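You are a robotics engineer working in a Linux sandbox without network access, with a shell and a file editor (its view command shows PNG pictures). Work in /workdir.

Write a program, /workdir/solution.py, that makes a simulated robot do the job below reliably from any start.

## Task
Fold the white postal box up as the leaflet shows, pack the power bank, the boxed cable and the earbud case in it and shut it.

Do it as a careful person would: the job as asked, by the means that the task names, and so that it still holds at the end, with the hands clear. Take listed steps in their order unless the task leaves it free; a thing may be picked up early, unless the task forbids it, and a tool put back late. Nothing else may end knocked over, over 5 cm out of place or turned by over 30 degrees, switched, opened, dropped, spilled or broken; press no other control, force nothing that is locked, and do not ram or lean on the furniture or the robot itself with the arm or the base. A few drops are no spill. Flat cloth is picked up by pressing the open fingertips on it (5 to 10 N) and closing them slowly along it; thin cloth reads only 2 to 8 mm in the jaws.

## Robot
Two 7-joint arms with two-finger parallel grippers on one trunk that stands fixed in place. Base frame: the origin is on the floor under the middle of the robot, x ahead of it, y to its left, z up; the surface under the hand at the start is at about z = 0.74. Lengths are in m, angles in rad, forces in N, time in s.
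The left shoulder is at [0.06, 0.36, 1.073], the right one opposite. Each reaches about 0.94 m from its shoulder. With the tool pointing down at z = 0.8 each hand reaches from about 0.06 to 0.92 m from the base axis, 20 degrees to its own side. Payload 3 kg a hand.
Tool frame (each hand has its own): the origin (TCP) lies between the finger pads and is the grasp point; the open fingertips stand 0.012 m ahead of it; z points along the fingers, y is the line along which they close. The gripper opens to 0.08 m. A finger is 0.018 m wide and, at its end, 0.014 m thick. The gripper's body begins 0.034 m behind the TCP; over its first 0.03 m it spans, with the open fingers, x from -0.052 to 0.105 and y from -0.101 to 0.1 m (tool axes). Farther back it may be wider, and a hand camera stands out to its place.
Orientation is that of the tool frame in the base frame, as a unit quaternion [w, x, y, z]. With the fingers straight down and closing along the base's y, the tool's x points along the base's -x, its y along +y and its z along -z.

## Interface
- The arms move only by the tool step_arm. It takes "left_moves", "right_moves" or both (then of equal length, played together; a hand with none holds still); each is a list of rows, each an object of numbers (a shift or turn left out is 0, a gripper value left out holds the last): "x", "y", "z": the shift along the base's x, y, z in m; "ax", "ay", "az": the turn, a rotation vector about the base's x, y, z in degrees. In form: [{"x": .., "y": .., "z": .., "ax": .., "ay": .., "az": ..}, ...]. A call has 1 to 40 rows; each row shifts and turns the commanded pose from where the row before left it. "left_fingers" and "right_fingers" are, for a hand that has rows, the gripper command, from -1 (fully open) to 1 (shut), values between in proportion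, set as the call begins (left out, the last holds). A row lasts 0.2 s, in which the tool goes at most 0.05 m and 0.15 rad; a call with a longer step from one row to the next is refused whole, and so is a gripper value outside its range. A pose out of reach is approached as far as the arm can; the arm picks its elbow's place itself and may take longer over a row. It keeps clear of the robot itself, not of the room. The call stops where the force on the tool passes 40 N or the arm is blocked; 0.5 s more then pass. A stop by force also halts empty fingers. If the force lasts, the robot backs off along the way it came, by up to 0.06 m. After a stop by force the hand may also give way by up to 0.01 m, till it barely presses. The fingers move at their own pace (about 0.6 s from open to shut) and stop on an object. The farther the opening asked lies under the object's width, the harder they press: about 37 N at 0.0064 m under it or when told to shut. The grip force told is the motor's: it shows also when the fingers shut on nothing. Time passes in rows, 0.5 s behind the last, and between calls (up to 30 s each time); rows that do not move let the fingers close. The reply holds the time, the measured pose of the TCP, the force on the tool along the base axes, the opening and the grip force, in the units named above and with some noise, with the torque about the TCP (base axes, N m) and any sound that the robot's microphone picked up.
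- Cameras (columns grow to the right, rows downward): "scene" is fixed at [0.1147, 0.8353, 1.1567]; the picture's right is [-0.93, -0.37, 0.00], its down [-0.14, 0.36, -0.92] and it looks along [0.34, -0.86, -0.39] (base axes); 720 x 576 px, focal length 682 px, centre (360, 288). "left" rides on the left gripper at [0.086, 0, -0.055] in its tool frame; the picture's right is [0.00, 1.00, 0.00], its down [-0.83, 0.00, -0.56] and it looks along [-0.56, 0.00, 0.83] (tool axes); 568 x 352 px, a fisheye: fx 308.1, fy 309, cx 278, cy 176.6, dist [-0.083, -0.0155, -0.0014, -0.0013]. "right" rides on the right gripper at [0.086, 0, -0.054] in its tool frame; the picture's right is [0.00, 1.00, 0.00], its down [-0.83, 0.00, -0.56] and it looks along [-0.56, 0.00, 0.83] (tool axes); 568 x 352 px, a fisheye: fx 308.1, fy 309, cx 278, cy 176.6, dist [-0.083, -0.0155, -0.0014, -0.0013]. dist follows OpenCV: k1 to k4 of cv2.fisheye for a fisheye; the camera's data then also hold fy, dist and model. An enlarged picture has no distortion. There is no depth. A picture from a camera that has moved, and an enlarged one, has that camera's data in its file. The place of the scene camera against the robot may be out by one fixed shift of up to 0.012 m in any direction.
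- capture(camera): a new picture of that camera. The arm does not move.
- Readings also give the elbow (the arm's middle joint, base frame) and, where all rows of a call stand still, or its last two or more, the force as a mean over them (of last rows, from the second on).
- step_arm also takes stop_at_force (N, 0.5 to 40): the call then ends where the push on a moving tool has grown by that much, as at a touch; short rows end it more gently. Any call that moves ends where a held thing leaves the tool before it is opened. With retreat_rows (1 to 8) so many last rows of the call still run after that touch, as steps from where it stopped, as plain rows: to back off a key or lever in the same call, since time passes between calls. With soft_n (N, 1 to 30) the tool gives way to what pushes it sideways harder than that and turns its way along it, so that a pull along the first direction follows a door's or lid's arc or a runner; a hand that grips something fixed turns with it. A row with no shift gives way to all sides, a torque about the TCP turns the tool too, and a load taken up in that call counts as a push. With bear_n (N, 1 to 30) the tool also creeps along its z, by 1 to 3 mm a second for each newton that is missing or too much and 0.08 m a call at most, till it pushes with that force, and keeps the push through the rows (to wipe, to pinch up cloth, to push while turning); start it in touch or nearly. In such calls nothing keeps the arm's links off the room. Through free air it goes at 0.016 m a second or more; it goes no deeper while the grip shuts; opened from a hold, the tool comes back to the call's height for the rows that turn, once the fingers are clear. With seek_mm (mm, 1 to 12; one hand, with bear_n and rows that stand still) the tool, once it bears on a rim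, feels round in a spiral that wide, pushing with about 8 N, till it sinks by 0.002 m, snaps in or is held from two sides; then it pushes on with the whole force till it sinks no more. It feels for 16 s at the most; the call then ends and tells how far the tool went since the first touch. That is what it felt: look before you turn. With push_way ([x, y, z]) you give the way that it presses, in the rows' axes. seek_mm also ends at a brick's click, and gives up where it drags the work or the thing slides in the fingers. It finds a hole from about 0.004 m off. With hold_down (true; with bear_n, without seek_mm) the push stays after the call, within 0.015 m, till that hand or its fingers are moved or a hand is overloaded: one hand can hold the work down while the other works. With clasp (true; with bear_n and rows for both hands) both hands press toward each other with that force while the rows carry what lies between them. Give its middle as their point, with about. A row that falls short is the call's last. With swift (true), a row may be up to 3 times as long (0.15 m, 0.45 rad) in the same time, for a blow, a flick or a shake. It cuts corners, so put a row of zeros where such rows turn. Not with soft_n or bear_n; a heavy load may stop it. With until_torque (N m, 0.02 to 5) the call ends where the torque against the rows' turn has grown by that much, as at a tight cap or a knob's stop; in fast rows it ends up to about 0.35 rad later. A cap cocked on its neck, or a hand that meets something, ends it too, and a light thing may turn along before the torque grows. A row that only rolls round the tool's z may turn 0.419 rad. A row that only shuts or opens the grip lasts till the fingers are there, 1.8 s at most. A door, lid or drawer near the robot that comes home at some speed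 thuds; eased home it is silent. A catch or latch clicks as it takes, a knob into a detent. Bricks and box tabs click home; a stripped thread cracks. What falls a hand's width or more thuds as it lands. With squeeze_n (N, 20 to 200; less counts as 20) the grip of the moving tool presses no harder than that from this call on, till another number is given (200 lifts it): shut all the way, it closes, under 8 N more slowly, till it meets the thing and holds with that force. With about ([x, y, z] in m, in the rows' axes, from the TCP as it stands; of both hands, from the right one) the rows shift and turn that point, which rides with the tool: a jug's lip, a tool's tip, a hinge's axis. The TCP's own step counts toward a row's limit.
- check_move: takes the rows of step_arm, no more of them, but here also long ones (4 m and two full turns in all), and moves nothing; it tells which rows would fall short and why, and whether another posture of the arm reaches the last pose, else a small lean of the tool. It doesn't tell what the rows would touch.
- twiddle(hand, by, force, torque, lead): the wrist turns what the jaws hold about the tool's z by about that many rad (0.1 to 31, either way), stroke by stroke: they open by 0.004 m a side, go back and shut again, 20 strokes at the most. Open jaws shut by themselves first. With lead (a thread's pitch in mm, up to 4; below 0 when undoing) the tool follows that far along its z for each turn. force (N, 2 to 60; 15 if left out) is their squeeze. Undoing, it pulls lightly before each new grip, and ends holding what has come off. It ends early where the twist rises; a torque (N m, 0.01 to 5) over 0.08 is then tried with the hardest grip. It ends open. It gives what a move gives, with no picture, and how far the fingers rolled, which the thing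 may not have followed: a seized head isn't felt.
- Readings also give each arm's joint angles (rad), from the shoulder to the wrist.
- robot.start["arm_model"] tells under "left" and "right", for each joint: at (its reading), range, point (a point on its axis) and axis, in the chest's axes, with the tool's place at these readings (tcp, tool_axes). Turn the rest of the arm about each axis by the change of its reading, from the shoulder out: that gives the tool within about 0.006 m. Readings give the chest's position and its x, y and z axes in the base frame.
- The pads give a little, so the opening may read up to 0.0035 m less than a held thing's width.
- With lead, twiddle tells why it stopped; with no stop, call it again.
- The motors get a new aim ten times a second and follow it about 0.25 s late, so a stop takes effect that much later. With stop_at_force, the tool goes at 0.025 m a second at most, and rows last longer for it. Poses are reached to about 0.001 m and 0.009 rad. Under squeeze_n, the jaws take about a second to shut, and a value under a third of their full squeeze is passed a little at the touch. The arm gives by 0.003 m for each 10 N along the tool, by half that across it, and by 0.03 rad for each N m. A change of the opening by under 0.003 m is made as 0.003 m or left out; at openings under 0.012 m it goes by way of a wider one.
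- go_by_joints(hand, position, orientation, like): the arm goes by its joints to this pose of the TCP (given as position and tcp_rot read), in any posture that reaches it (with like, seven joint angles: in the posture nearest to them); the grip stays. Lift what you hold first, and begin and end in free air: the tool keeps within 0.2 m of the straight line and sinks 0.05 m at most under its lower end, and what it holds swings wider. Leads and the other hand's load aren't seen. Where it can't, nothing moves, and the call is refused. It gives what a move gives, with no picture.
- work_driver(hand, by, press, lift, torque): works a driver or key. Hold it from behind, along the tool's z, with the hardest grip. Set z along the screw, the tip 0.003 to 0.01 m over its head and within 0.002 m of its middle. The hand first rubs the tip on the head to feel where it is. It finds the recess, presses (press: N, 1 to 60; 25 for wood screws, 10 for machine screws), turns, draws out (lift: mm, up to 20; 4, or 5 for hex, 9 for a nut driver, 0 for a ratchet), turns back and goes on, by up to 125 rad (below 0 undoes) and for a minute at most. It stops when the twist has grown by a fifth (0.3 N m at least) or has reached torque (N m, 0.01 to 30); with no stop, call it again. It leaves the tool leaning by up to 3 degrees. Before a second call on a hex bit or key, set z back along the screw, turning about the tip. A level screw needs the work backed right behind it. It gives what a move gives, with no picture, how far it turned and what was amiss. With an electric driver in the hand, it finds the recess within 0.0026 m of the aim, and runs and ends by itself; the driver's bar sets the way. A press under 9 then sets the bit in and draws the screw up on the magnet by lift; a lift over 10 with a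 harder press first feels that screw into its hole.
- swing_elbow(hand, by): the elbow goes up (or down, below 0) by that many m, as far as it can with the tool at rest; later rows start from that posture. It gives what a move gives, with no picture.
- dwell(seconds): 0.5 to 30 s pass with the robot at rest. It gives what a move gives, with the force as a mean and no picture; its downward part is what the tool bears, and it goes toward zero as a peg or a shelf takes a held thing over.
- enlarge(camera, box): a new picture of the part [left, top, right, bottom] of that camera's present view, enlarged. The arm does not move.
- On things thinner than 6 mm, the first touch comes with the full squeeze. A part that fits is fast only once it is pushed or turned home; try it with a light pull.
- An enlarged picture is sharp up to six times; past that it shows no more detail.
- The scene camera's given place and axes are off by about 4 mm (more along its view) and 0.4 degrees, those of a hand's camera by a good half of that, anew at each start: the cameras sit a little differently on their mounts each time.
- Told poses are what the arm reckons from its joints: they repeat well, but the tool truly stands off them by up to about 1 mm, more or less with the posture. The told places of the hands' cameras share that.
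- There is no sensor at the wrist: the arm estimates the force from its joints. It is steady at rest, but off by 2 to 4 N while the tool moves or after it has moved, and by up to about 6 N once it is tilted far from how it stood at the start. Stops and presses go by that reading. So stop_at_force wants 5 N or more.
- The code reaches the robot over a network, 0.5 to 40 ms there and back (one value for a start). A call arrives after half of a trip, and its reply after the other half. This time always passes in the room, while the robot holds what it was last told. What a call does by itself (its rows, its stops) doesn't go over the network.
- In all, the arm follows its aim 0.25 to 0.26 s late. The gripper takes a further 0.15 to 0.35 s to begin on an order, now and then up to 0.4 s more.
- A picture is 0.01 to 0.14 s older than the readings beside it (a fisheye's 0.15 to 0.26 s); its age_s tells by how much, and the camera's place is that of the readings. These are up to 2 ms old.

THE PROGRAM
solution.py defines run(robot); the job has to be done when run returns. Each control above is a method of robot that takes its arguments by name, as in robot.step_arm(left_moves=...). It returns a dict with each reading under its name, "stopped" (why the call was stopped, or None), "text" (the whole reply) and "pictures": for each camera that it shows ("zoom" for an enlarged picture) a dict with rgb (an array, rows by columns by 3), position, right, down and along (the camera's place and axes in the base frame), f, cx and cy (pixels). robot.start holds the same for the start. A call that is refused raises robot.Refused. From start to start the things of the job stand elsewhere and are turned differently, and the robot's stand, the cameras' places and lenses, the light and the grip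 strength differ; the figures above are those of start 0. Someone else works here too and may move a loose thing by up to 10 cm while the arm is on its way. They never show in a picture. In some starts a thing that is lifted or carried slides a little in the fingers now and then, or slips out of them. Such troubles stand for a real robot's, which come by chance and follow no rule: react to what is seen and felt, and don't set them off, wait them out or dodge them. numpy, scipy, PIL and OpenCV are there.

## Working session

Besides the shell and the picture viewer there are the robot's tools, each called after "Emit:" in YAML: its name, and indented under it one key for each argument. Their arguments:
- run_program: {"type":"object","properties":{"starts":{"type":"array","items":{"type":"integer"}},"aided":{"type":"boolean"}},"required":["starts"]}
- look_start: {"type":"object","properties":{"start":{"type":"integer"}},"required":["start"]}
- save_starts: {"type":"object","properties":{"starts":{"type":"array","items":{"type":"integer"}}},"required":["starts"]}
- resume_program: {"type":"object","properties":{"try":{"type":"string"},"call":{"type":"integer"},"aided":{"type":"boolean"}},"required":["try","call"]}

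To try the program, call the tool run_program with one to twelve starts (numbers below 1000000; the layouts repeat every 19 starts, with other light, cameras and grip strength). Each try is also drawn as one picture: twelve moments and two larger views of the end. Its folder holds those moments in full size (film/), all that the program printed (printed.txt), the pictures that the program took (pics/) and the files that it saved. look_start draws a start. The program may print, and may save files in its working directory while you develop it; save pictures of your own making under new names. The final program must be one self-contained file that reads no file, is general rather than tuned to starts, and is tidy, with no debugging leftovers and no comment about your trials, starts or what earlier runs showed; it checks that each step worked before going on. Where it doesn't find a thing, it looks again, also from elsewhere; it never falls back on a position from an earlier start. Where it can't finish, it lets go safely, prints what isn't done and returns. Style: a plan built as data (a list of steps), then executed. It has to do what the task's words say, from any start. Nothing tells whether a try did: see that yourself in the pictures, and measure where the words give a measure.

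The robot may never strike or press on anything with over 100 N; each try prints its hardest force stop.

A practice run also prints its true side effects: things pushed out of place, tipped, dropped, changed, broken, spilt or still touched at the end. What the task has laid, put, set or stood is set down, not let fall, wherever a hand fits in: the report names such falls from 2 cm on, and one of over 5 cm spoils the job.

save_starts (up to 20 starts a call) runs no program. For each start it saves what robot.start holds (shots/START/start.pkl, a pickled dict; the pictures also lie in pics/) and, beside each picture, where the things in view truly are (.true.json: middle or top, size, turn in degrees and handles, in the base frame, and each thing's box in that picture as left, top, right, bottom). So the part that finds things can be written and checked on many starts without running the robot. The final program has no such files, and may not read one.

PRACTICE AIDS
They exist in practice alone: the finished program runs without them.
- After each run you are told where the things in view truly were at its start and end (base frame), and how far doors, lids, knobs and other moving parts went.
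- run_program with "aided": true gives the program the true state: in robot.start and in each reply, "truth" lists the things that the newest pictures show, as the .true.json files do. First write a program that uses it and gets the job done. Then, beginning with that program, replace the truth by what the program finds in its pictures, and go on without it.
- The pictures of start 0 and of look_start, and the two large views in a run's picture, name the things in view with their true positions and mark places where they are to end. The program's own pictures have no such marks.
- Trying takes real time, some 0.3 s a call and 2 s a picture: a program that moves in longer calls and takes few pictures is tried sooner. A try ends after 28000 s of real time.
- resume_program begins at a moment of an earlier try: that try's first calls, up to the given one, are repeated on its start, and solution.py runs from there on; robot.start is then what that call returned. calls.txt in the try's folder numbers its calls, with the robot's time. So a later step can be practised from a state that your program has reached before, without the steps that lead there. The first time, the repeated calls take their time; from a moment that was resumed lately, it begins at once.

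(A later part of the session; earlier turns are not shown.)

```bash
cd /workdir && cat dev/eyes.py
```

```text
# ---------------------------------------------------------------- the things, in mm

HALF = 1.4          # half the card's thickness; the creases lie this high over the table
ITEMS = {"earbud case": (56, 44), "power bank": (98, 46), "boxed cable": (92, 44)}
ITEM_HEIGHT = 21
TINTS = {           # log(red / blue) and log(red / green), less those of the table
    "table": (0, 0), "card": (-0.44, -0.21),
    "earbud case": (-0.87, -0.06), "power bank": (0.3, 0.55), "boxed cable": (-1.1, -0.82),
}


def dotted(corners, gap=5):
    """Points all round a polygon, about `gap` apart."""
    ends = np.array(corners, float)
    return np.concatenate([a + (b - a) * t[:, None] for a, b in zip(ends, np.roll(ends, -1, 0))
                           for t in [np.linspace(0, 1, int(np.linalg.norm(b - a) / gap) + 1, endpoint=False)]])


def cut_blank():
    """For each panel: the panel it hangs on, a point of its crease, the way out from there, its rim."""
    panels = {}
    for name, parent, crease, half in (
            ("floor", None, 1, [(101.6, -76.6), (101.6, 76.6)]),
            ("front wall", "floor", -76.6, [(102, -121.6), (102, -76.6)]),
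            ("wall top", "front wall", -121.6, [(97, -128.5), (97, -119.8)]),
            ("inner wall", "wall top", -128.5, [(39, -172), (39, -175), (72, -175), (72, -172), (96, -172), (96, -128.5)]),
            ("back wall", "floor", 76.6, [(101, 76.6), (101, 121.6)]),
            ("lid", "back wall", 121.6, [(97, 121.6), (97, 264.6)]),
            ("lid flap", "lid", 264.6, [(92, 264.6), (81.5, 301.5)])):
        panels[name] = parent, (0, crease), (0, np.sign(crease)), dotted(half + [(-x, y) for x, y in half[::-1]])
    for side, word in SIDES.items():
        for name, parent, crease, corners in (
                ("side", "floor", (101.6, 0), [(101.6, -73.1), (146.5, -73.1), (146.5, 73.1), (101.6, 73.1)]),
                ("front ear", word + "side", (0, -73.1), [(104.5, -73.1), (104.5, -133), (136, -133), (145, -114), (145, -73.1)]),
                ("back ear", word + "side", (0, 73.1), [(104.5, 73.1), (145, 73.1), (145, 108), (136, 126), (104.5, 126)]),
                ("wing", "lid", (97, 0), [(97, 126), (108, 131), (120, 143), (134, 168), (134, 244), (97, 258)])):
            crease = np.multiply(crease, (side, 1))
            panels[word + name] = parent, crease, np.sign(crease), dotted(np.multiply(corners, (side, 1))[::side])
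    return panels


SIDES = {1: "far ", -1: "near "}
PANELS = cut_blank()
PLACE = {"x": 0.01, "y": 0.01, "yaw": 3}
MOUNTS = {hand: ["%s camera %d" % (hand, i) for i in range(6)] for hand in HANDS}


def placed(state):
    return Frame(state["x"], state["y"], state["yaw"])


def folded(state):
    """Each panel's rim and normal in the base frame, with the box placed and folded as `state` says."""
    box = placed(state)
    moves, faces = {None: (box.axes, 1000 * box.origin + [0, 0, HALF])}, {}
    for name, (parent, crease, out, rim) in PANELS.items():
        rot, shift = moves[parent]
        fold = cv2.Rodrigues(np.radians(state.get(name, 0)) * np.array([out[1], -out[0], 0.0]))[0]
        rot, shift = moves[name] = rot @ fold, shift + rot @ ((np.eye(3) - fold)[:, :2] @ crease)
        faces[name] = (rim @ rot[:, :2].T + shift) / 1000, rot[:, 2]
    return faces


def hanging_on(name):
    """The panel and all those that turn with it."""
    return [name] + [n for child, panel in PANELS.items() if panel[0] == name for n in hanging_on(child)]


# ---------------------------------------------------------------- seeing

Place = namedtuple("Place", "middle angle doubt")
CELL = 0.0025
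GRID = np.stack(np.meshgrid(np.arange(0.1, 1.1, CELL), np.arange(-0.9, 0.9, CELL), indexing="ij"), -1)


def sample(image, pixels):
    pixels = pixels.astype(np.float32)
    return cv2.remap(image, pixels[..., 0], pixels[..., 1], cv2.INTER_LINEAR)


def block(pose, *spans):
    """Points that fill a block, given by its spans in mm along the axes of a tool at `pose`."""
    return pose[0] + np.stack(np.meshgrid(*(np.linspace(*span, 7) for span in spans)), -1).reshape(-1, 3) @ pose[1].T / 1000


def cells(points):
    """Column and row in GRID of points of the base frame."""
    return np.round((np.asarray(points)[..., :2] - GRID[0, 0])[..., ::-1] / CELL).astype(np.int32)


class Picture:
    """A picture of a hand's camera, with its pixels sorted by their tint."""

    def __init__(self, hand, shot, state, hidden):
        """`hidden` lists clouds of points behind which nothing can be seen."""
        self.hand, self.shot = hand, shot
        rgb = shot["rgb"].astype(np.float32)
        self.blue = cv2.GaussianBlur(rgb[..., 2], (0, 0), 0.7)
        level = np.log(cv2.GaussianBlur(rgb, (0, 0), 0.9) + 4)
        tint, lit = level[..., :1] - level[..., :0:-1], level.max(-1) > np.log(32)
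        cover = np.zeros(lit.shape, np.uint8)
        for cloud in hidden:
            ahead = cloud[(cloud - shot["position"]) @ shot["along"] > 0.01]
            if len(ahead):
                cv2.fillConvexPoly(cover, cv2.convexHull(np.int32(self.project(state, ahead))), 1)
        lit &= cover == 0
        warm = lit & (tint[..., 0] > 0.36) & (np.abs(tint[..., 1] - 0.45 * tint[..., 0]) < 0.1)
        tint = tint - (np.median(tint[warm], 0) if warm.any() else (0.55, 0.25))
        off = np.array([np.hypot(tint[..., 0] - a, 1.5 * (tint[..., 1] - b)) for a, b in TINTS.values()])
        self.shows = {name: np.float32(lit & (off.argmin(0) == i) & (off[i] < (0.6 if name in ITEMS else 0.35))) for i, name in enumerate(TINTS)}
        self.shows["anything"] = np.float32(lit)

    def camera(self, state):
        """The camera's place and axes, corrected for how it sits on its mount."""
        axes = np.array([self.shot[key] for key in ("right", "down", "along")], float)
        error = np.array([state[key] for key in MOUNTS[self.hand]])
        return self.shot["position"] + error[:3] @ axes / 1000, cv2.Rodrigues(np.radians(error[3:]))[0] @ axes

    def project(self, state, points):
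        (place, axes), shot = self.camera(state), self.shot
        seen = (points - place) @ axes.T
        off = np.linalg.norm(seen[..., :2], axis=-1, keepdims=True) + 1e-9
        angle = np.arctan2(off, seen[..., 2:])
        near = np.minimum(angle, 1.15)
        radius = angle * np.polyval([*shot["dist"][::-1], 1], near ** 2)
        return seen[..., :2] / off * radius * (shot["f"], shot["fy"]) + (shot["cx"], shot["cy"])

    def from_above(self, state, name, height, grid=GRID):
        """Where on a level plane, `height` mm over the table, the picture shows that tint."""
        points = np.dstack([grid, np.full(grid.shape[:2], TABLE_Z + height / 1000)])
        return sample(self.shows[name], self.project(state, points)) > 0.5

    def standing(self, state, name, floor, grid):
        """Where that item stands on a level plane: its top shows there, and the table or the card doesn't show at its foot."""
        top, foot = floor + ITEM_HEIGHT - 3, floor + 7
        return self.from_above(state, name, top, grid) & ~self.from_above(state, "table", foot, grid) & ~self.from_above(state, "card", foot, grid)

    def rims(self, state, faces):
        """The rim, in pixels, of each panel's face toward the camera."""
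        place = self.camera(state)[0]
        rims = [rim + np.sign((place - rim[0]) @ normal) * HALF / 1000 * normal for rim, normal in faces.values()]
        return np.split(self.project(state, np.concatenate(rims)), np.cumsum([len(rim) for rim in rims])[:-1])

    def outline(self, state):
        """All rim points, the way out of their panel, that panel's name, and which lie on the white outline.
        The outside of the finished front is shaded and takes on the table's tint, so the white ends at its top."""
        faces = folded(state)
        rims = dict(zip(faces, self.rims(state, faces)))
        cover, ways = np.zeros(self.blue.shape, np.float32), []
        for rim in rims.values():
            cv2.fillPoly(cover, [np.int32(8 * rim)], 1, shift=3)
            way = (np.roll(rim, -1, 0) - np.roll(rim, 1, 0))[:, ::-1] * (1, -1) * np.sign(cv2.contourArea(np.float32(rim), True))
            ways.append(way / (np.linalg.norm(way, axis=1, keepdims=True) + 1e-9))
        rim, normal = faces["front wall"]
        if state["wall top"] and normal @ (self.camera(state)[0] - rim[0]) < 0:
            for name, white in (("front wall", 0), ("wall top", 1)):
                cv2.fillPoly(cover, [np.int32(8 * rims[name])], white, shift=3)
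        points, ways = np.concatenate(list(rims.values())), np.concatenate(ways)
        inside, *outside = sample(cover, points[:, None] + ways[:, None] * [[-2], [2.5], [6]]).T
        return points, ways, np.repeat(list(rims), list(map(len, rims.values()))), (inside > 0.5) & (np.max(outside, 0) < 0.2)

    def edges(self, state, reach, panels):
        """For points on the outline: their numbers, the nearby edge from card to table, and the way out."""
        points, ways, names, outer = self.outline(state)
        along = np.arange(-reach - 3, reach + 3.1, 0.5)
        across = points[:, None] + ways[:, None] * along[:, None]
        card, table, blue = (sample(image, across) for image in (self.shows["card"], self.shows["table"], self.blue))
        beyond = table + card * (names == "wall top")[:, None]
        drop = (blue[:, 5:-7] - blue[:, 7:-5]) * (card[:, :-12] > 0.5) * (beyond[:, 12:] > 0.5)
        best = (drop * (1 - 0.3 * np.abs(along[6:-6]) / reach)).argmax(1)
        weight = np.maximum(drop, 0) ** 2 * (np.abs(np.arange(drop.shape[1]) - best[:, None]) <= 2)
        found = np.flatnonzero(outer & np.isin(names, panels) & (weight.max(1) > 25))
        offset = weight[found] @ along[6:-6] / weight[found].sum(1)
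        return found, points[found] + ways[found] * offset[:, None], ways[found]

    def agreement(self, state, panels=tuple(PANELS)):
        """How many points of these panels' rims lie on an edge of the card, and how many pixels of their faces on card
        and on bare table. The outside of a wall is lit by the table and takes its tint, so that doesn't count against it."""
        faces, place = folded(state), self.camera(state)[0]
        cover, shaded = np.zeros((2, *self.blue.shape), np.uint8)
        for pixels, (name, (rim, normal)) in zip(self.rims(state, faces), faces.items()):
            if name in panels:
                outside = normal @ (place - rim[0]) < 0 and normal[2] > -0.5
                cv2.fillPoly(shaded if outside else cover, [np.int32(8 * pixels)], 1, shift=3)
        points, ways, names, _ = self.outline(state)
        across = (points[:, None] + ways[:, None] * [[-2], [2]])[np.isin(names, panels)]
        card, table, blue = (sample(image, across) for image in (self.shows["card"], self.shows["table"], self.blue))
        step = np.clip(4 * np.abs(np.log((blue[:, 0] + 1) / (blue[:, 1] + 1))), 0, 1)
        return np.array([card[:, 0] @ (0.6 * table[:, 1] + 0.4 * step),
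                         self.shows["card"][cover + shaded > 0].sum(), self.shows["table"][cover > shaded].sum()])


def fitted(state, pictures, leeway, reaches=(8, 4, 2), panels=tuple(PANELS)):
    """The state that lays the box's outline best on the pictures; `leeway` tells how far each number may be off."""
    def changed(by):
        return {**state, **{key: state[key] + step * size for (key, size), step in zip(leeway.items(), by)}}

    def misfit(by):
        trial = changed(by)
        faces = folded(trial)
        return np.concatenate([0.7 * by] + [((np.concatenate(picture.rims(trial, faces))[found] - edge) * way).sum(1)
                                            for picture, (found, edge, way) in zip(pictures, edges)])

    by = np.zeros(len(leeway))
    for reach in reaches:
        edges = [picture.edges(changed(by), reach, panels) for picture in pictures]
        by = np.clip(least_squares(misfit, by, loss="cauchy", f_scale=reach / 3, max_nfev=8).x, -4, 4)
    return changed(by)


def likeness(state, pictures, panels=tuple(PANELS)):
    return sum(picture.agreement(state, panels) for picture in pictures) @ (1, 0.03, -0.06)


def find_box(state, pictures, yaws, within, reach):
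    """The state with the box moved, by `reach` at most, to where its footprint matches the pictures best."""
    table = np.any([picture.from_above(state, "table", 2) for picture in pictures], 0)
    card = np.any([picture.from_above(state, "card", 2) for picture in pictures], 0)
    seen, best = np.float32(np.where(table, -1, card & within))[::2, ::2], (-np.inf, state)
    too_far = np.linalg.norm(GRID[::2, ::2] - (state["x"], state["y"]), axis=-1) > reach
    for yaw in yaws:
        shape = np.zeros((140, 140), np.float32)
        for rim, _ in folded({**state, "x": 0, "y": 0, "yaw": yaw}).values():
            cv2.fillPoly(shape, [np.int32(np.round(rim[:, 1::-1] / (2 * CELL) + 70))], 1)
        template = 2 * shape - cv2.dilate(shape, np.ones((9, 9)))
        scores = cv2.filter2D(seen, -1, template, borderType=cv2.BORDER_CONSTANT)
        scores[too_far] = -np.inf
        if scores.max() > best[0]:
            x, y = GRID[::2, ::2][np.unravel_index(scores.argmax(), scores.shape)]
            best = scores.max(), {**state, "x": x, "y": y, "yaw": yaw}
    return best[1]


def find_table(state, pictures):
    """The cells of the table's top on which nothing tall stands, and all the cells within its edges.
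    Wood that doesn't lie level with the top shows in a different cell in each picture."""
    wood, seen = (np.sum([picture.from_above(state, name, 0) for picture in pictures], 0) for name in ("table", "anything"))
    bare = np.uint8((wood > 0) & (2 * wood >= seen) | footprint(state, 10))
    bare = binary_fill_holes(cv2.morphologyEx(bare, cv2.MORPH_OPEN, np.ones((12, 12))))
    top = cv2.morphologyEx(np.uint8(bare), cv2.MORPH_OPEN, np.ones((100, 100)))
    require(top.any(), "the table isn't found")
    return top > 0, cv2.fillConvexPoly(np.zeros_like(top), cv2.convexHull(cv2.findNonZero(top)), 1) > 0


def find_item(state, picture, name, within):
    """The item's middle, the direction of its length, and by how many mm its size is off; None if it isn't in view."""
    def largest_patch(grid, allowed):
        patch = np.uint8(picture.standing(state, name, 0, grid) & allowed)
        _, labels, stats, _ = cv2.connectedComponentsWithStats(cv2.morphologyEx(patch, cv2.MORPH_CLOSE, np.ones((5, 5))))
        return grid[labels == 1 + stats[1:, 4].argmax()] if len(stats) > 1 else None

    rough = largest_patch(GRID, within)
    if rough is None:
        return None
    grid = rough.mean(0) + np.stack(np.meshgrid(*[np.arange(-0.08, 0.08, 0.0006)] * 2, indexing="ij"), -1)
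    column, row = np.moveaxis(np.clip(cells(grid), 0, np.array(within.shape[::-1]) - 1), -1, 0)
    patch = largest_patch(grid, within[row, column])
    if patch is None:
        return None
    middle, size, angle = cv2.minAreaRect(np.float32(1000 * patch))
    doubt = np.abs(np.sort(size)[::-1] - ITEMS[name]).max()
    return Place(np.array(middle) / 1000, (angle + 90 * (size[1] > size[0])) % 180, doubt) if doubt < 25 else None


def sticking_out(state, picture, name, pose):
    """How far the item in the jaws of a tool at `pose` reaches toward the camera, in mm."""
    along = np.arange(0, 85)
    line = (pose[0] + along[:, None] / 1000 * pose[1][:, 0])[None, :, :2]
    return (along * picture.standing(state, name, 1000 * (pose[0][2] - TABLE_Z) - TIP - 6, line)).max()


def measured(state, pictures, moved, leeway):
    """The state brought up to date with the pictures; `moved` gives, for panels that were moved, the angles to try.
    An even number of panels is tried pair by pair, an odd one panel by panel."""
    loose = {panel for name in moved for panel in hanging_on(name)}
    if leeway:
        state = fitted(state, pictures, leeway, (20, 8, 3), [name for name in PANELS if name not in loose])
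    groups = list(zip(*[iter(moved)] * (2 - len(moved) % 2)))
    for number, names in enumerate(groups):
        later = {panel for group in groups[number + 1:] for name in group for panel in hanging_on(name)}
        panels = [panel for panel in PANELS if panel not in later]
        trials = ({**state, **dict(zip(names, angles))} for angles in product(*(moved[name][::2 * len(names)] for name in names)))
        state = max(trials, key=lambda trial: likeness(trial, pictures, panels))
    return fitted(state, pictures, {**leeway, **dict.fromkeys(moved, 4)}, (4, 2))
```

```bash
cd /workdir && sed -n 1,480p dev/fold.py
```

```text
# ---------------------------------------------------------------- the job

FINGER = 14                     # a fingertip's thickness
SAFE = 80                       # the fingertips travel at this height
LOW = 34                        # and at this one close to a shoulder
PUSHES = (15, 13, 11)           # the forces in N against a flap's edge that are tried to lift it by friction
HOLD = 26                       # the force that holds the box down meanwhile
GRIP = 6                        # an item is held with the fingertips this far over its bottom
FRONT = (45, 6.9, 43.5)         # front wall, wall top and inner wall
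LOCKED = {"front wall": 89.5, "wall top": 82, "inner wall": 97,
          **{word + name: 90 for word in SIDES.values() for name in ("side", "front ear")}}
ANY_ANGLE = range(124)
BERTHS = {                      # where each item's middle is to lie, and how far behind that it is gripped
    "earbud case": (0, -27, 0), "power bank": (-49, 3, 18), "boxed cable": (49, 3, 18),
}
ROOM = Frame(0, 0, 0)
OWN_SIDE = dict(zip(HANDS, (1, -1)))
OTHER = dict(zip(HANDS, HANDS[::-1]))

# What a stretch of work needs, in the box's axes: the rectangles that have to be free of items,
# how far toward the robot it needs the table, and the outermost points that each wrist is taken to.
Work = namedtuple("Work", "room bed lid_wrist front_wrist")
ON_FRONT = Work([(-195, 195, -250, 375), (-90, 90, -315, 0)], -168, [(0, 55)], [(-150, -150), (167, -88)])
ON_BACK = Work([(-195, 195, -130, 375)], -125, [], [(165, 88), (110, 156)])
ON_LID = Work(ON_BACK.room, -168, [(-65, 372), (106, 317), (49, 21)], [(49, 21), (0, 102)])


def from_shoulder(hand, places):
    return np.linalg.norm(places - np.multiply(SHOULDER, (1, OWN_SIDE[hand])), axis=-1)


def chain(lengths, angles):
    """The end of a row of panels folded by `angles`: how far out, how high, and its slope."""
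    slopes = np.cumsum(angles)
    return np.dot(lengths, cos(slopes)), np.dot(lengths, sin(slopes)), slopes[-1]


def patch(polygons, margin=0):
    """The cells of GRID within `margin` mm of these polygons."""
    free = np.ones(GRID.shape[:2], np.uint8)
    for polygon in polygons:
        cv2.fillPoly(free, [cells(polygon)], 0)
    return cv2.distanceTransform(free, cv2.DIST_L2, 5) * CELL * 1000 <= margin


def rectangle(frame, left, right, front, back):
    return frame.world([(left, front, 0), (right, front, 0), (right, back, 0), (left, back, 0)])


def footprint(state, margin):
    return patch([rim for rim, _ in folded(state).values()], margin)


def require(condition, complaint):
    if not condition:
        raise Failed(complaint)


class Flap:
    """A flap's place, and how the outer finger's pad meets its edge."""

    def __init__(self, box, hinge, out, yaw, aside, width=80):
        """The wrist leans `aside` degrees toward the camera, so that one corner of the pad is the lowest."""
        self.box, self.hinge, self.out = box, np.array(hinge), np.array(out)
        self.yaw, self.aside, self.width = yaw, aside, width
        self.outward = box.axes @ [*out, 0]

    def pose(self, along, up, tilt=2.5):
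        """The tool's pose with the pad's corner that far out from the hinge and that high.
        The wrist is tilted a little away from the flap, so that this corner bites into its edge."""
        camera = -np.array([cos(self.yaw), sin(self.yaw)])
        part = self.width / 2 * self.out + 8.5 * np.sign(self.aside) * camera
        lean = self.aside * camera + tilt * self.out
        return self.box.pose((*(self.hinge + along * self.out), up), self.yaw, lean, part)

    def corner(self, pose):
        """How far out and how high the pad's corner is with the tool at `pose`."""
        place, rot = self.pose(0, 0)
        point = self.box.local(pose[0] + pose[1] @ rot.T @ (self.box.world((*self.hinge, 0)) - place))
        return (point[:2] - self.hinge) @ self.out, point[2]


class Job:
    def __init__(self, robot):
        self.robot, self.arms = robot, Arms(robot)
        self.state = dict.fromkeys([*PLACE, *PANELS, *MOUNTS["left"], *MOUNTS["right"]], 0.0)
        self.unsure = {}            # panels moved since the last look, and the angles that they may stand at
        self.items = {}             # where each item was last seen
        self.holds = {}             # where each hand holds the box down
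        self.load = None            # how to put back the item that is being carried
        self.postures = ELBOW_OUT, ELBOW_OUT        # of the arms at the lid's end and at the front
        self.table = self.within = self.target = self.room = None
        self.attempt = 0

    @property
    def box(self):
        return placed(self.state)

    # ------------------------------------------------------------ getting about

    def go(self, hand, poses, **options):
        self.holds.pop(hand, None)
        self.arms.move({hand: poses}, **options)

    def insist(self, hand, pose, **options):
        """Goes on to the pose although the card, slipping between the fingers, ends the move early."""
        for _ in range(20):
            with suppress(Slipped):
                return self.go(hand, [pose], **options)
        raise Failed("the hand doesn't get on")

    def wait(self, seconds):
        """Gives a crease time to take its set, more of it at each attempt."""
        self.arms.wait(min(seconds * (1 + self.attempt), 30))

    def raised(self, pose, height):
        return np.array([*pose[0][:2], max(pose[0][2], TABLE_Z + (height + TIP) / 1000)]), pose[1]

    def rise(self, hand, height=SAFE, **options):
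        shift = off_shoulder(self.arms.aim[hand][0])
        if np.linalg.norm(shift) > 0.005:
            place, rot = self.raised(self.arms.aim[hand], LOW)
            self.insist(hand, (place, rot), **options)
            self.insist(hand, (place + shift, rot), **options)
        place, rot = self.raised(self.arms.aim[hand], height)
        if place[2] > self.arms.aim[hand][0][2] + 0.002:
            try:
                self.insist(hand, (place, rot), **options)
            except Cramped:
                self.insist(hand, (place + [0.05, 0, 0], rot), **options)

    def in_lane(self, pose, y):
        """The same pose at travelling height in the lane at y, off the other hand."""
        x, _, z = self.box.local(pose[0])
        return self.raised((self.box.world((x, y, z)), pose[1]), SAFE)

    def leave(self, hand, lane):
        self.rise(hand)
        self.go(hand, [self.in_lane(self.arms.aim[hand], lane)])

    def park(self, hand, y, yaw, posture=ELBOW_OUT):
        """Takes the hand aside and gives its arm a fresh posture there."""
        pose = placed({**self.target, "x": max(self.target["x"], 0.46)}).pose((0, y, max(170, self.height("floor") + 45)), yaw)
        with suppress(Failed):
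            self.rise(hand)
            self.go(hand, [(pose[0], self.arms.aim[hand][1])], jaws={hand: 80})
        require(self.arms.pose(hand)[0][2] > TABLE_Z + SAFE / 1000, "the hand doesn't come clear of the box")
        self.arms.by_joints(hand, pose, posture, -abs(yaw))

    def freshen(self, *postures):
        self.postures = postures or self.postures
        for hand in HANDS:
            with suppress(Failed):
                self.rise(hand, pace=15)
        self.park(self.box.lid_hand, 330, -90, self.postures[0])
        self.park(self.box.front_hand, -135, 90, self.postures[1])

    def press(self, hand, spot, yaw, lean, force, width=80):
        """Brings the fingertips down on the flat card, till they press straight down with that force."""
        def at(height):
            return self.box.pose((*spot, height), yaw, lean)

        hop = 14 if np.linalg.norm(self.arms.aim[hand][0] - at(0)[0]) < 0.03 else SAFE
        self.rise(hand, hop)
        self.go(hand, [at(hop)], jaws={hand: width})
        self.go(hand, [at(14)], pace=25)
        free = self.arms.force(hand) * [1, 1, 0]
        self.go(hand, [at(2 * HALF - 0.2 * force)], pace=4, rest=1)
        for _ in range(3):
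            lack = [0, 0, force] - (self.arms.force(hand) - free)
            if np.abs(lack).max() < 3:
                break
            place, rot = self.arms.aim[hand]
            self.go(hand, [(place - lack * [0.0003, 0.0003, 0.00025], rot)], pace=3, rest=1)

    def hold(self, hand, spot, yaw, lean, force, width=80):
        """One hand holds the box down there, and the other looks where the box lies then."""
        if self.holds.get(hand) != (spot, yaw, lean):
            self.stand_back(OTHER[hand])
            self.press(hand, spot, yaw, lean, force, width)
            self.look(OTHER[hand])
            off = self.arms.pose(hand)[0] - self.box.pose((*spot, 0), yaw, lean)[0]
            require(np.linalg.norm(off[:2]) < 0.008, "the box has moved")
            self.holds[hand] = spot, yaw, lean

    def let_go(self):
        """Puts back what is carried, and takes the hands off the box and apart, the higher one first."""
        if self.load and self.in_jaws(*self.load[:2]):
            with suppress(Failed):
                self.put(*self.load)
        self.load = None
        for hand in sorted(HANDS, key=lambda hand: -self.arms.pose(hand)[0][2]):
            self.arms.aim[hand], opening = self.arms.pose(hand), self.arms.opening(hand)
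            with suppress(Failed):
                if opening > 3:
                    self.insist(hand, self.arms.aim[hand], jaws={hand: 80 if self.unsure else min(opening + 7, 80)}, squeeze_n=200)
                self.rise(hand, pace=15)
                place, rot = self.arms.aim[hand]
                place = place + [0, 0.04 * OWN_SIDE[hand], 0]
                self.insist(hand, (place + off_shoulder(place), rot))

    # ------------------------------------------------------------ looking

    def picture(self, hand):
        own, other, jaw = self.arms.pose(hand), self.arms.pose(OTHER[hand]), self.arms.opening(hand) / 2
        hidden = [block(other, (-36, 36), (-104, 104), (-125, -32)), block(other, (-55, 55), (-55, 55), (-300, -50))]
        hidden += [block(own, (-11, 11), (max(jaw - 2, 30) * side, 66 * side), (-30, 13)) for side in SIDES]
        return Picture(hand, self.robot.capture(camera=hand)["pictures"][hand], self.state, hidden)

    def stand_back(self, hand, view=None):
        """Takes the hand to where it sees the box from its own end and is out of the other's way."""
        view = view or (self.box.pose((0, -135, 170), 90) if hand == self.box.front_hand else self.box.pose((0, 330, 170), -90))
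        (place, rot), view = self.arms.aim[hand], (view[0] + off_shoulder(view[0]), view[1])
        if np.linalg.norm(place - view[0]) > 0.01 or np.abs(rot - view[1]).max() > 0.05:
            self.go(hand, [self.raised((place, rot), SAFE), (view[0], rot), view], jaws={hand: 80}, rest=1)
            self.arms.reckon(hand)

    def believe(self, guess, pictures):
        """Measures where the box lies and how the panels stand that were moved, if the pictures bear that out."""
        hidden = "lid" in self.unsure or self.holds and "front wall" in self.unsure     # too little else shows to place the box by
        state = measured(guess, pictures, self.unsure, {} if hidden else PLACE)
        on_edge, on_card, on_table = sum(picture.agreement(state) for picture in pictures) / len(pictures)
        require(on_edge > 50 and on_table < 0.08 * on_card, "the box doesn't lie as expected")
        self.state, self.unsure = state, {}

    def views(self, *hands):
        for hand in hands:
            self.stand_back(hand)
        return list(map(self.picture, hands))

    def look(self, *hands):
        self.believe(self.state, self.views(*hands))

    def look_over_lid(self):
        """Looks from above the lid, whose raised flap would hide it from farther back."""
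        self.stand_back(self.box.lid_hand, self.box.pose((0, 220, 190), -90, (0, -15)))
        self.believe(self.state, [self.picture(self.box.lid_hand)])

    def find_box_again(self, pictures):
        found = find_box(self.state, pictures, self.state["yaw"] + steps(-45, 45, 3), self.table, 0.16)
        guesses = [measured(guess, pictures, self.unsure, PLACE) for guess in (self.state, found)]
        self.believe(max(guesses, key=lambda state: likeness(state, pictures)), pictures)

    def height(self, name):
        """How high the panel and what hangs on it reach over the flat card."""
        faces = folded(self.state)
        top = max(faces[panel][0][:, 2].max() for panel in hanging_on(name) if "ear" not in panel.split())
        return 1000 * (top - TABLE_Z) - HALF

    def overview(self):
        """Pictures of the whole table from high above; each attempt takes them from elsewhere."""
        pictures, y = [], 200 + 50 * (self.attempt % 3)
        self.holds.clear()
        self.arms.move({hand: [self.raised(self.arms.aim[hand], 350)] for hand in HANDS}, jaws=dict.fromkeys(HANDS, 80))
        for x, lean in ((470, 0), (410, 22)):
            self.arms.move({hand: [ROOM.pose((x, y * side, 390), 0, (lean, 0))] for hand, side in OWN_SIDE.items()}, rest=1)
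            pictures += map(self.picture, HANDS)
        return pictures

    def find_items(self, pictures):
        """Notes where the pictures show the items, and returns the names of those that they don't."""
        lost = []
        for name in ITEMS:
            places = [place for picture in pictures for place in [find_item(self.state, picture, name, self.within)] if place]
            if places:
                self.items[name] = min(places, key=lambda place: place.doubt)
            else:
                lost.append(name)
        return lost

    def survey(self):
        """Finds the blank, the table's free top and the items, and learns from the blank how the cameras sit."""
        pictures = self.overview()
        for hand, side in OWN_SIDE.items():
            self.arms.by_joints(hand, ROOM.pose((450, 200 * side, 230), -90 * side), ELBOW_OUT, -90)
        self.arms.wait(0.5)
        close_ups = list(map(self.picture, HANDS))
        state = fitted(find_box(self.state, pictures, range(-178, 180, 3), True, np.inf), pictures, PLACE)
        mounts = {key: 2.5 if i < 3 else 0.3 for hand in HANDS for i, key in enumerate(MOUNTS[hand])}
        self.believe(fitted(state, pictures + close_ups, {**PLACE, **mounts}, (6, 3, 2)), pictures + close_ups)
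        self.table, self.within = find_table(self.state, pictures)
        lost = self.find_items(pictures + close_ups)
        require(not lost, "not found: " + ", ".join(lost))

    def take_stock(self):
        """After a mishap: lets go, finds the box and the items anew, and puts the box back where it is worked."""
        self.let_go()
        if not self.target:
            return
        self.freshen()
        pictures = self.overview()
        self.find_items(pictures)
        self.find_box_again(pictures)
        self.freshen()
        self.look(*HANDS)
        if self.state["back wall"] < 20 and self.astray() > 30:
            self.clear_the_way()
            self.drag()

    # ------------------------------------------------------------ making room

    def outline_of(self, name):
        (length, width), item = ITEMS[name], self.items[name]
        return rectangle(Frame(*item.middle, item.angle), -length / 2, length / 2, -width / 2, width / 2)

    def on_the_way(self, share):
        """The state with the box dragged that share of the way to its target. One hand pressed on it
        hardly turns it, so while loose walls stand in the way of the other a small turn is left as it is."""
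        spin = (self.target["yaw"] - self.state["yaw"] + 180) % 360 - 180
        if self.height("floor") >= 30 and not self.state["wall top"]:
            spin -= np.clip(spin, -6, 6)
        return {**self.state, "yaw": self.state["yaw"] + share * spin,
                **{key: self.state[key] + share * (self.target[key] - self.state[key]) for key in "xy"}}

    def astray(self):
        """How far the box's ends lie off their target; along the box it matters half as much."""
        ends = np.array([(0, -175, 0), (0, 300, 0)])
        return np.abs((placed(self.on_the_way(1)).local(self.box.world(ends)) - ends) * (1, 0.5, 0)).max()

    def make_room(self, work):
        """Picks a place for the box where the hands reach all that this work needs, and clears it."""
        def cost(target):
            box, strain = placed(target), 0
            cramped = patch([rectangle(box, work.bed, 202, -195, 320)]) & ~self.table
            for hand, points in ((box.lid_hand, work.lid_wrist), (box.front_hand, work.front_wrist)):
                for point in points:
                    distance = from_shoulder(hand, box.world((*point, 0))[:2])
                    strain += max(ELBOW_ROOM - distance, 0, distance - REACH)
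            return abs(target["x"] - wish["x"]) + abs(target["y"] - wish["y"]) / 2 + CELL * cramped.sum() / 20 + 30 * strain

        mirror, self.room = self.box.mirror, work.room
        wish = self.target or {"x": 0.5, "y": -0.06 * mirror, "yaw": 90 - 90 * mirror}
        self.target = min(({**wish, "x": x, "y": y * mirror} for x in steps(0.35, 0.72, 0.005) for y in steps(-0.26, 0.08, 0.01)), key=cost)
        self.clear_the_way()

    def clear_the_way(self):
        """Sets aside the items that lie where the box is dragged and worked, or too close to a shoulder."""
        needed = patch([rectangle(placed(self.target), *sides) for sides in self.room])
        for share in steps(0, 1, 0.2):
            needed |= footprint(self.on_the_way(share), 20)
        for name in sorted(ITEMS, key=lambda name: -abs(self.items[name].middle[1])):
            in_the_way = (patch([self.outline_of(name)]) & needed).any() or off_shoulder(self.items[name].middle).any()
            if in_the_way and not self.in_box(name):
                hand, lean = self.approach(name)
                taken = needed | ~self.table | patch([self.outline_of(other) for other in ITEMS if other != name], 15)
                room = cv2.distanceTransform(np.uint8(~taken), cv2.DIST_L2, 5) * CELL * 1000
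                handy = (GRID[..., 0] > 0.39) & (np.abs(GRID[..., 1] - 0.35 * OWN_SIDE[hand]) < 0.27) & (from_shoulder(hand, GRID) < 0.74)
                spots = GRID[handy & (room > ITEMS[name][0] / 2 + 20)]
                require(len(spots), "there is no room for the %s" % name)
                spot = spots[np.linalg.norm(spots - self.items[name].middle, axis=1).argmin()]
                self.pick(hand, name, LOW)
                self.put(hand, name, ROOM.pose((*1000 * spot, 0), 0, (lean, 0)), LOW)
                self.withdraw(hand)

    def take_by_wall(self):
        """Takes the finished front wall between the jaws. Returns the hand's pose for any state of the box."""
        hand = self.box.front_hand
        self.withdraw(self.box.lid_hand)
        self.go(hand, [self.box.pose((0, -73.2, z), 0) for z in (130, 60)], jaws={hand: 36})
        self.go(hand, [self.box.pose((0, -73.2, 25), 0)], pace=10)
        self.insist(hand, self.arms.aim[hand], jaws={hand: 0}, squeeze_n=20, rest=6)
        require(self.arms.opening(hand) > 5, "the front wall isn't in the jaws")
        return {hand: lambda box: box.pose((0, -73.2, 26), 0)}

    def take_by_pressing(self):
        """Presses fingertips on the card; once walls stand in the way one hand has to do. The wrists go
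        ahead of the fingertips, which would otherwise dig in. Returns each hand's pose for any state of the box."""
        spots, grips = {self.box.lid_hand: ((0, 205), -90)}, {}
        if self.height("floor") < 30:
            spots[self.box.front_hand] = (0, -50), 90
        else:
            self.withdraw(self.box.front_hand)
        for hand, (spot, yaw) in spots.items():
            lean = 0, 8 * np.sign(self.box.local(placed(self.on_the_way(1)).world((*spot, 0)))[1] - spot[1])
            self.press(hand, spot, yaw, lean, 11, 60)
            point = self.box.local(self.arms.aim[hand][0] + self.arms.aim[hand][1][:, 2] * TIP / 1000)
            grips[hand] = partial(Frame.pose, point=point, yaw=yaw, lean=lean)
        return grips

    def drag(self):
        """Slides the box toward its target, and looks how far it has come."""
        by_wall = self.state["wall top"] > 0
        grips = self.take_by_wall() if by_wall else self.take_by_pressing()
        states = [self.on_the_way(share) for share in steps(0, 1, min(2 / self.astray(), 0.5))]
        with suppress(Failed):
            self.arms.move({hand: [grip(placed(state)) for state in states] for hand, grip in grips.items()}, **({} if by_wall else {"bear_n": 9}))
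        self.state = min(states, key=lambda state: sum(np.linalg.norm(grip(placed(state))[0] - self.arms.aim[hand][0]) for hand, grip in grips.items()))
        if by_wall:
            self.insist(self.box.front_hand, self.arms.aim[self.box.front_hand], jaws={self.box.front_hand: 36}, squeeze_n=200)
        self.arms.move({hand: [self.raised(self.arms.aim[hand], 60)] for hand in grips}, pace=20, rest=1)
        for hand in grips:
            self.arms.reckon(hand)
        self.freshen()
        self.find_box_again(self.views(*HANDS))

    def square_up(self, tolerance):
        self.freshen()
        self.look(self.box.front_hand)
        for limit in (tolerance, 7, tolerance, tolerance, tolerance):
            if self.astray() <= limit:
                break
            self.drag()
        require(self.astray() < tolerance + 5 + 10 * self.attempt, "the box doesn't follow the fingers")

    # ------------------------------------------------------------ handling the items

    def withdraw(self, hand):
        """Takes the hand up and to its own side, clear of the box and the leaflet."""
        self.rise(hand, 170)
        place, rot = self.arms.aim[hand]
        y = OWN_SIDE[hand] * max(0.33, OWN_SIDE[hand] * self.state["y"] + 0.25)
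        self.go(hand, [(np.array([max(self.target["x"], 0.43), y, place[2]]), rot)])

    def in_jaws(self, hand, name):
        return abs(self.arms.opening(hand) - ITEMS[name][1]) < 5

    def look_at(self, hand, name):
        near = np.linalg.norm(GRID - self.items[name].middle, axis=-1) < 0.17
        seen = find_item(self.state, self.picture(hand), name, self.within & near)
        require(seen, "the %s isn't where it was expected" % name)
        self.items[name] = seen

    def approach(self, name, offset=0):
        """Brings a hand over the item, `offset` mm from its middle toward what is to be its back end. Close to
        the shoulder the wrist leans away from it, along the item. Returns the hand and that lean."""
        hand = HANDS[int(self.items[name].middle[1] < 0)]
        side, blocked = OWN_SIDE[hand], self.within & ~self.table
        toward_camera = offset if hand == self.box.lid_hand else -offset

        def lean(yaw):
            return 20 * np.sign(off_shoulder(self.items[name].middle) @ (cos(yaw), sin(yaw), 0))

        def over(height, yaw):
            item = self.items[name]
            yaw += (item.angle - yaw + 90) % 180 - 90
            along = np.array([cos(yaw), sin(yaw)])
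            return ROOM.pose((*(1000 * item.middle - toward_camera * along), height), yaw, lean(yaw) * along)

        def beside(height):
            place, rot = over(height, yaw)
            return place + off_shoulder(place), rot

        def awkward(yaw):
            place, rot = over(0, yaw)
            return abs(yaw * side + 60) + (patch([[place, place + 0.1 * rot[:, 0]]], 30) & blocked).sum()

        self.withdraw(OTHER[hand])
        self.withdraw(hand)
        yaw = min((y for y in self.items[name].angle + np.array([-360, -180, 0, 180]) if -180 < y * side < 60), key=awkward)
        (x, _, _), (place, rot) = self.arms.aim[hand][0], beside(170)
        self.arms.by_joints(hand, (self.arms.aim[hand][0], rot), ELBOW_UP, yaw * side)
        self.go(hand, [(np.array([x, *place[1:]]), rot), beside(150)], jaws={hand: 80}, squeeze_n=200, rest=3)
        self.look_at(hand, name)
        for _ in range(4):
            before, height = self.items[name].middle, LOW if lean(yaw) else 60
            self.go(hand, [beside(height), over(height, yaw)], rest=3)
            self.look_at(hand, name)
            if np.linalg.norm(self.items[name].middle - before) < 0.008:
                break
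        self.go(hand, [over(height, yaw)], jaws={hand: ITEMS[name][1] + 22})
        return hand, lean(yaw)

    def pick(self, hand, name, clearance):
        """Takes the item under the hand across its width."""
        place, rot = self.arms.aim[hand]
        foot = np.array([*place[:2], TABLE_Z + TIP / 1000]), rot
        self.go(hand, [self.raised(foot, GRIP)], pace=5, stop_at_force=12)
        self.arms.grip(hand, 0, squeeze_n=20)
        self.arms.wait(0.5)
        require(self.in_jaws(hand, name), "the %s isn't in the jaws" % name)
        self.load = hand, name, foot, clearance

    def put(self, hand, name, foot, clearance, offset=None):
        """Carries the item with the fingertips at the height of `clearance`, and sets it down over `foot`.
        `offset` tells where along it the item has to be held for that."""
        def over(height):
            return foot[0] + [0, 0, (GRIP + height) / 1000], foot[1]
```

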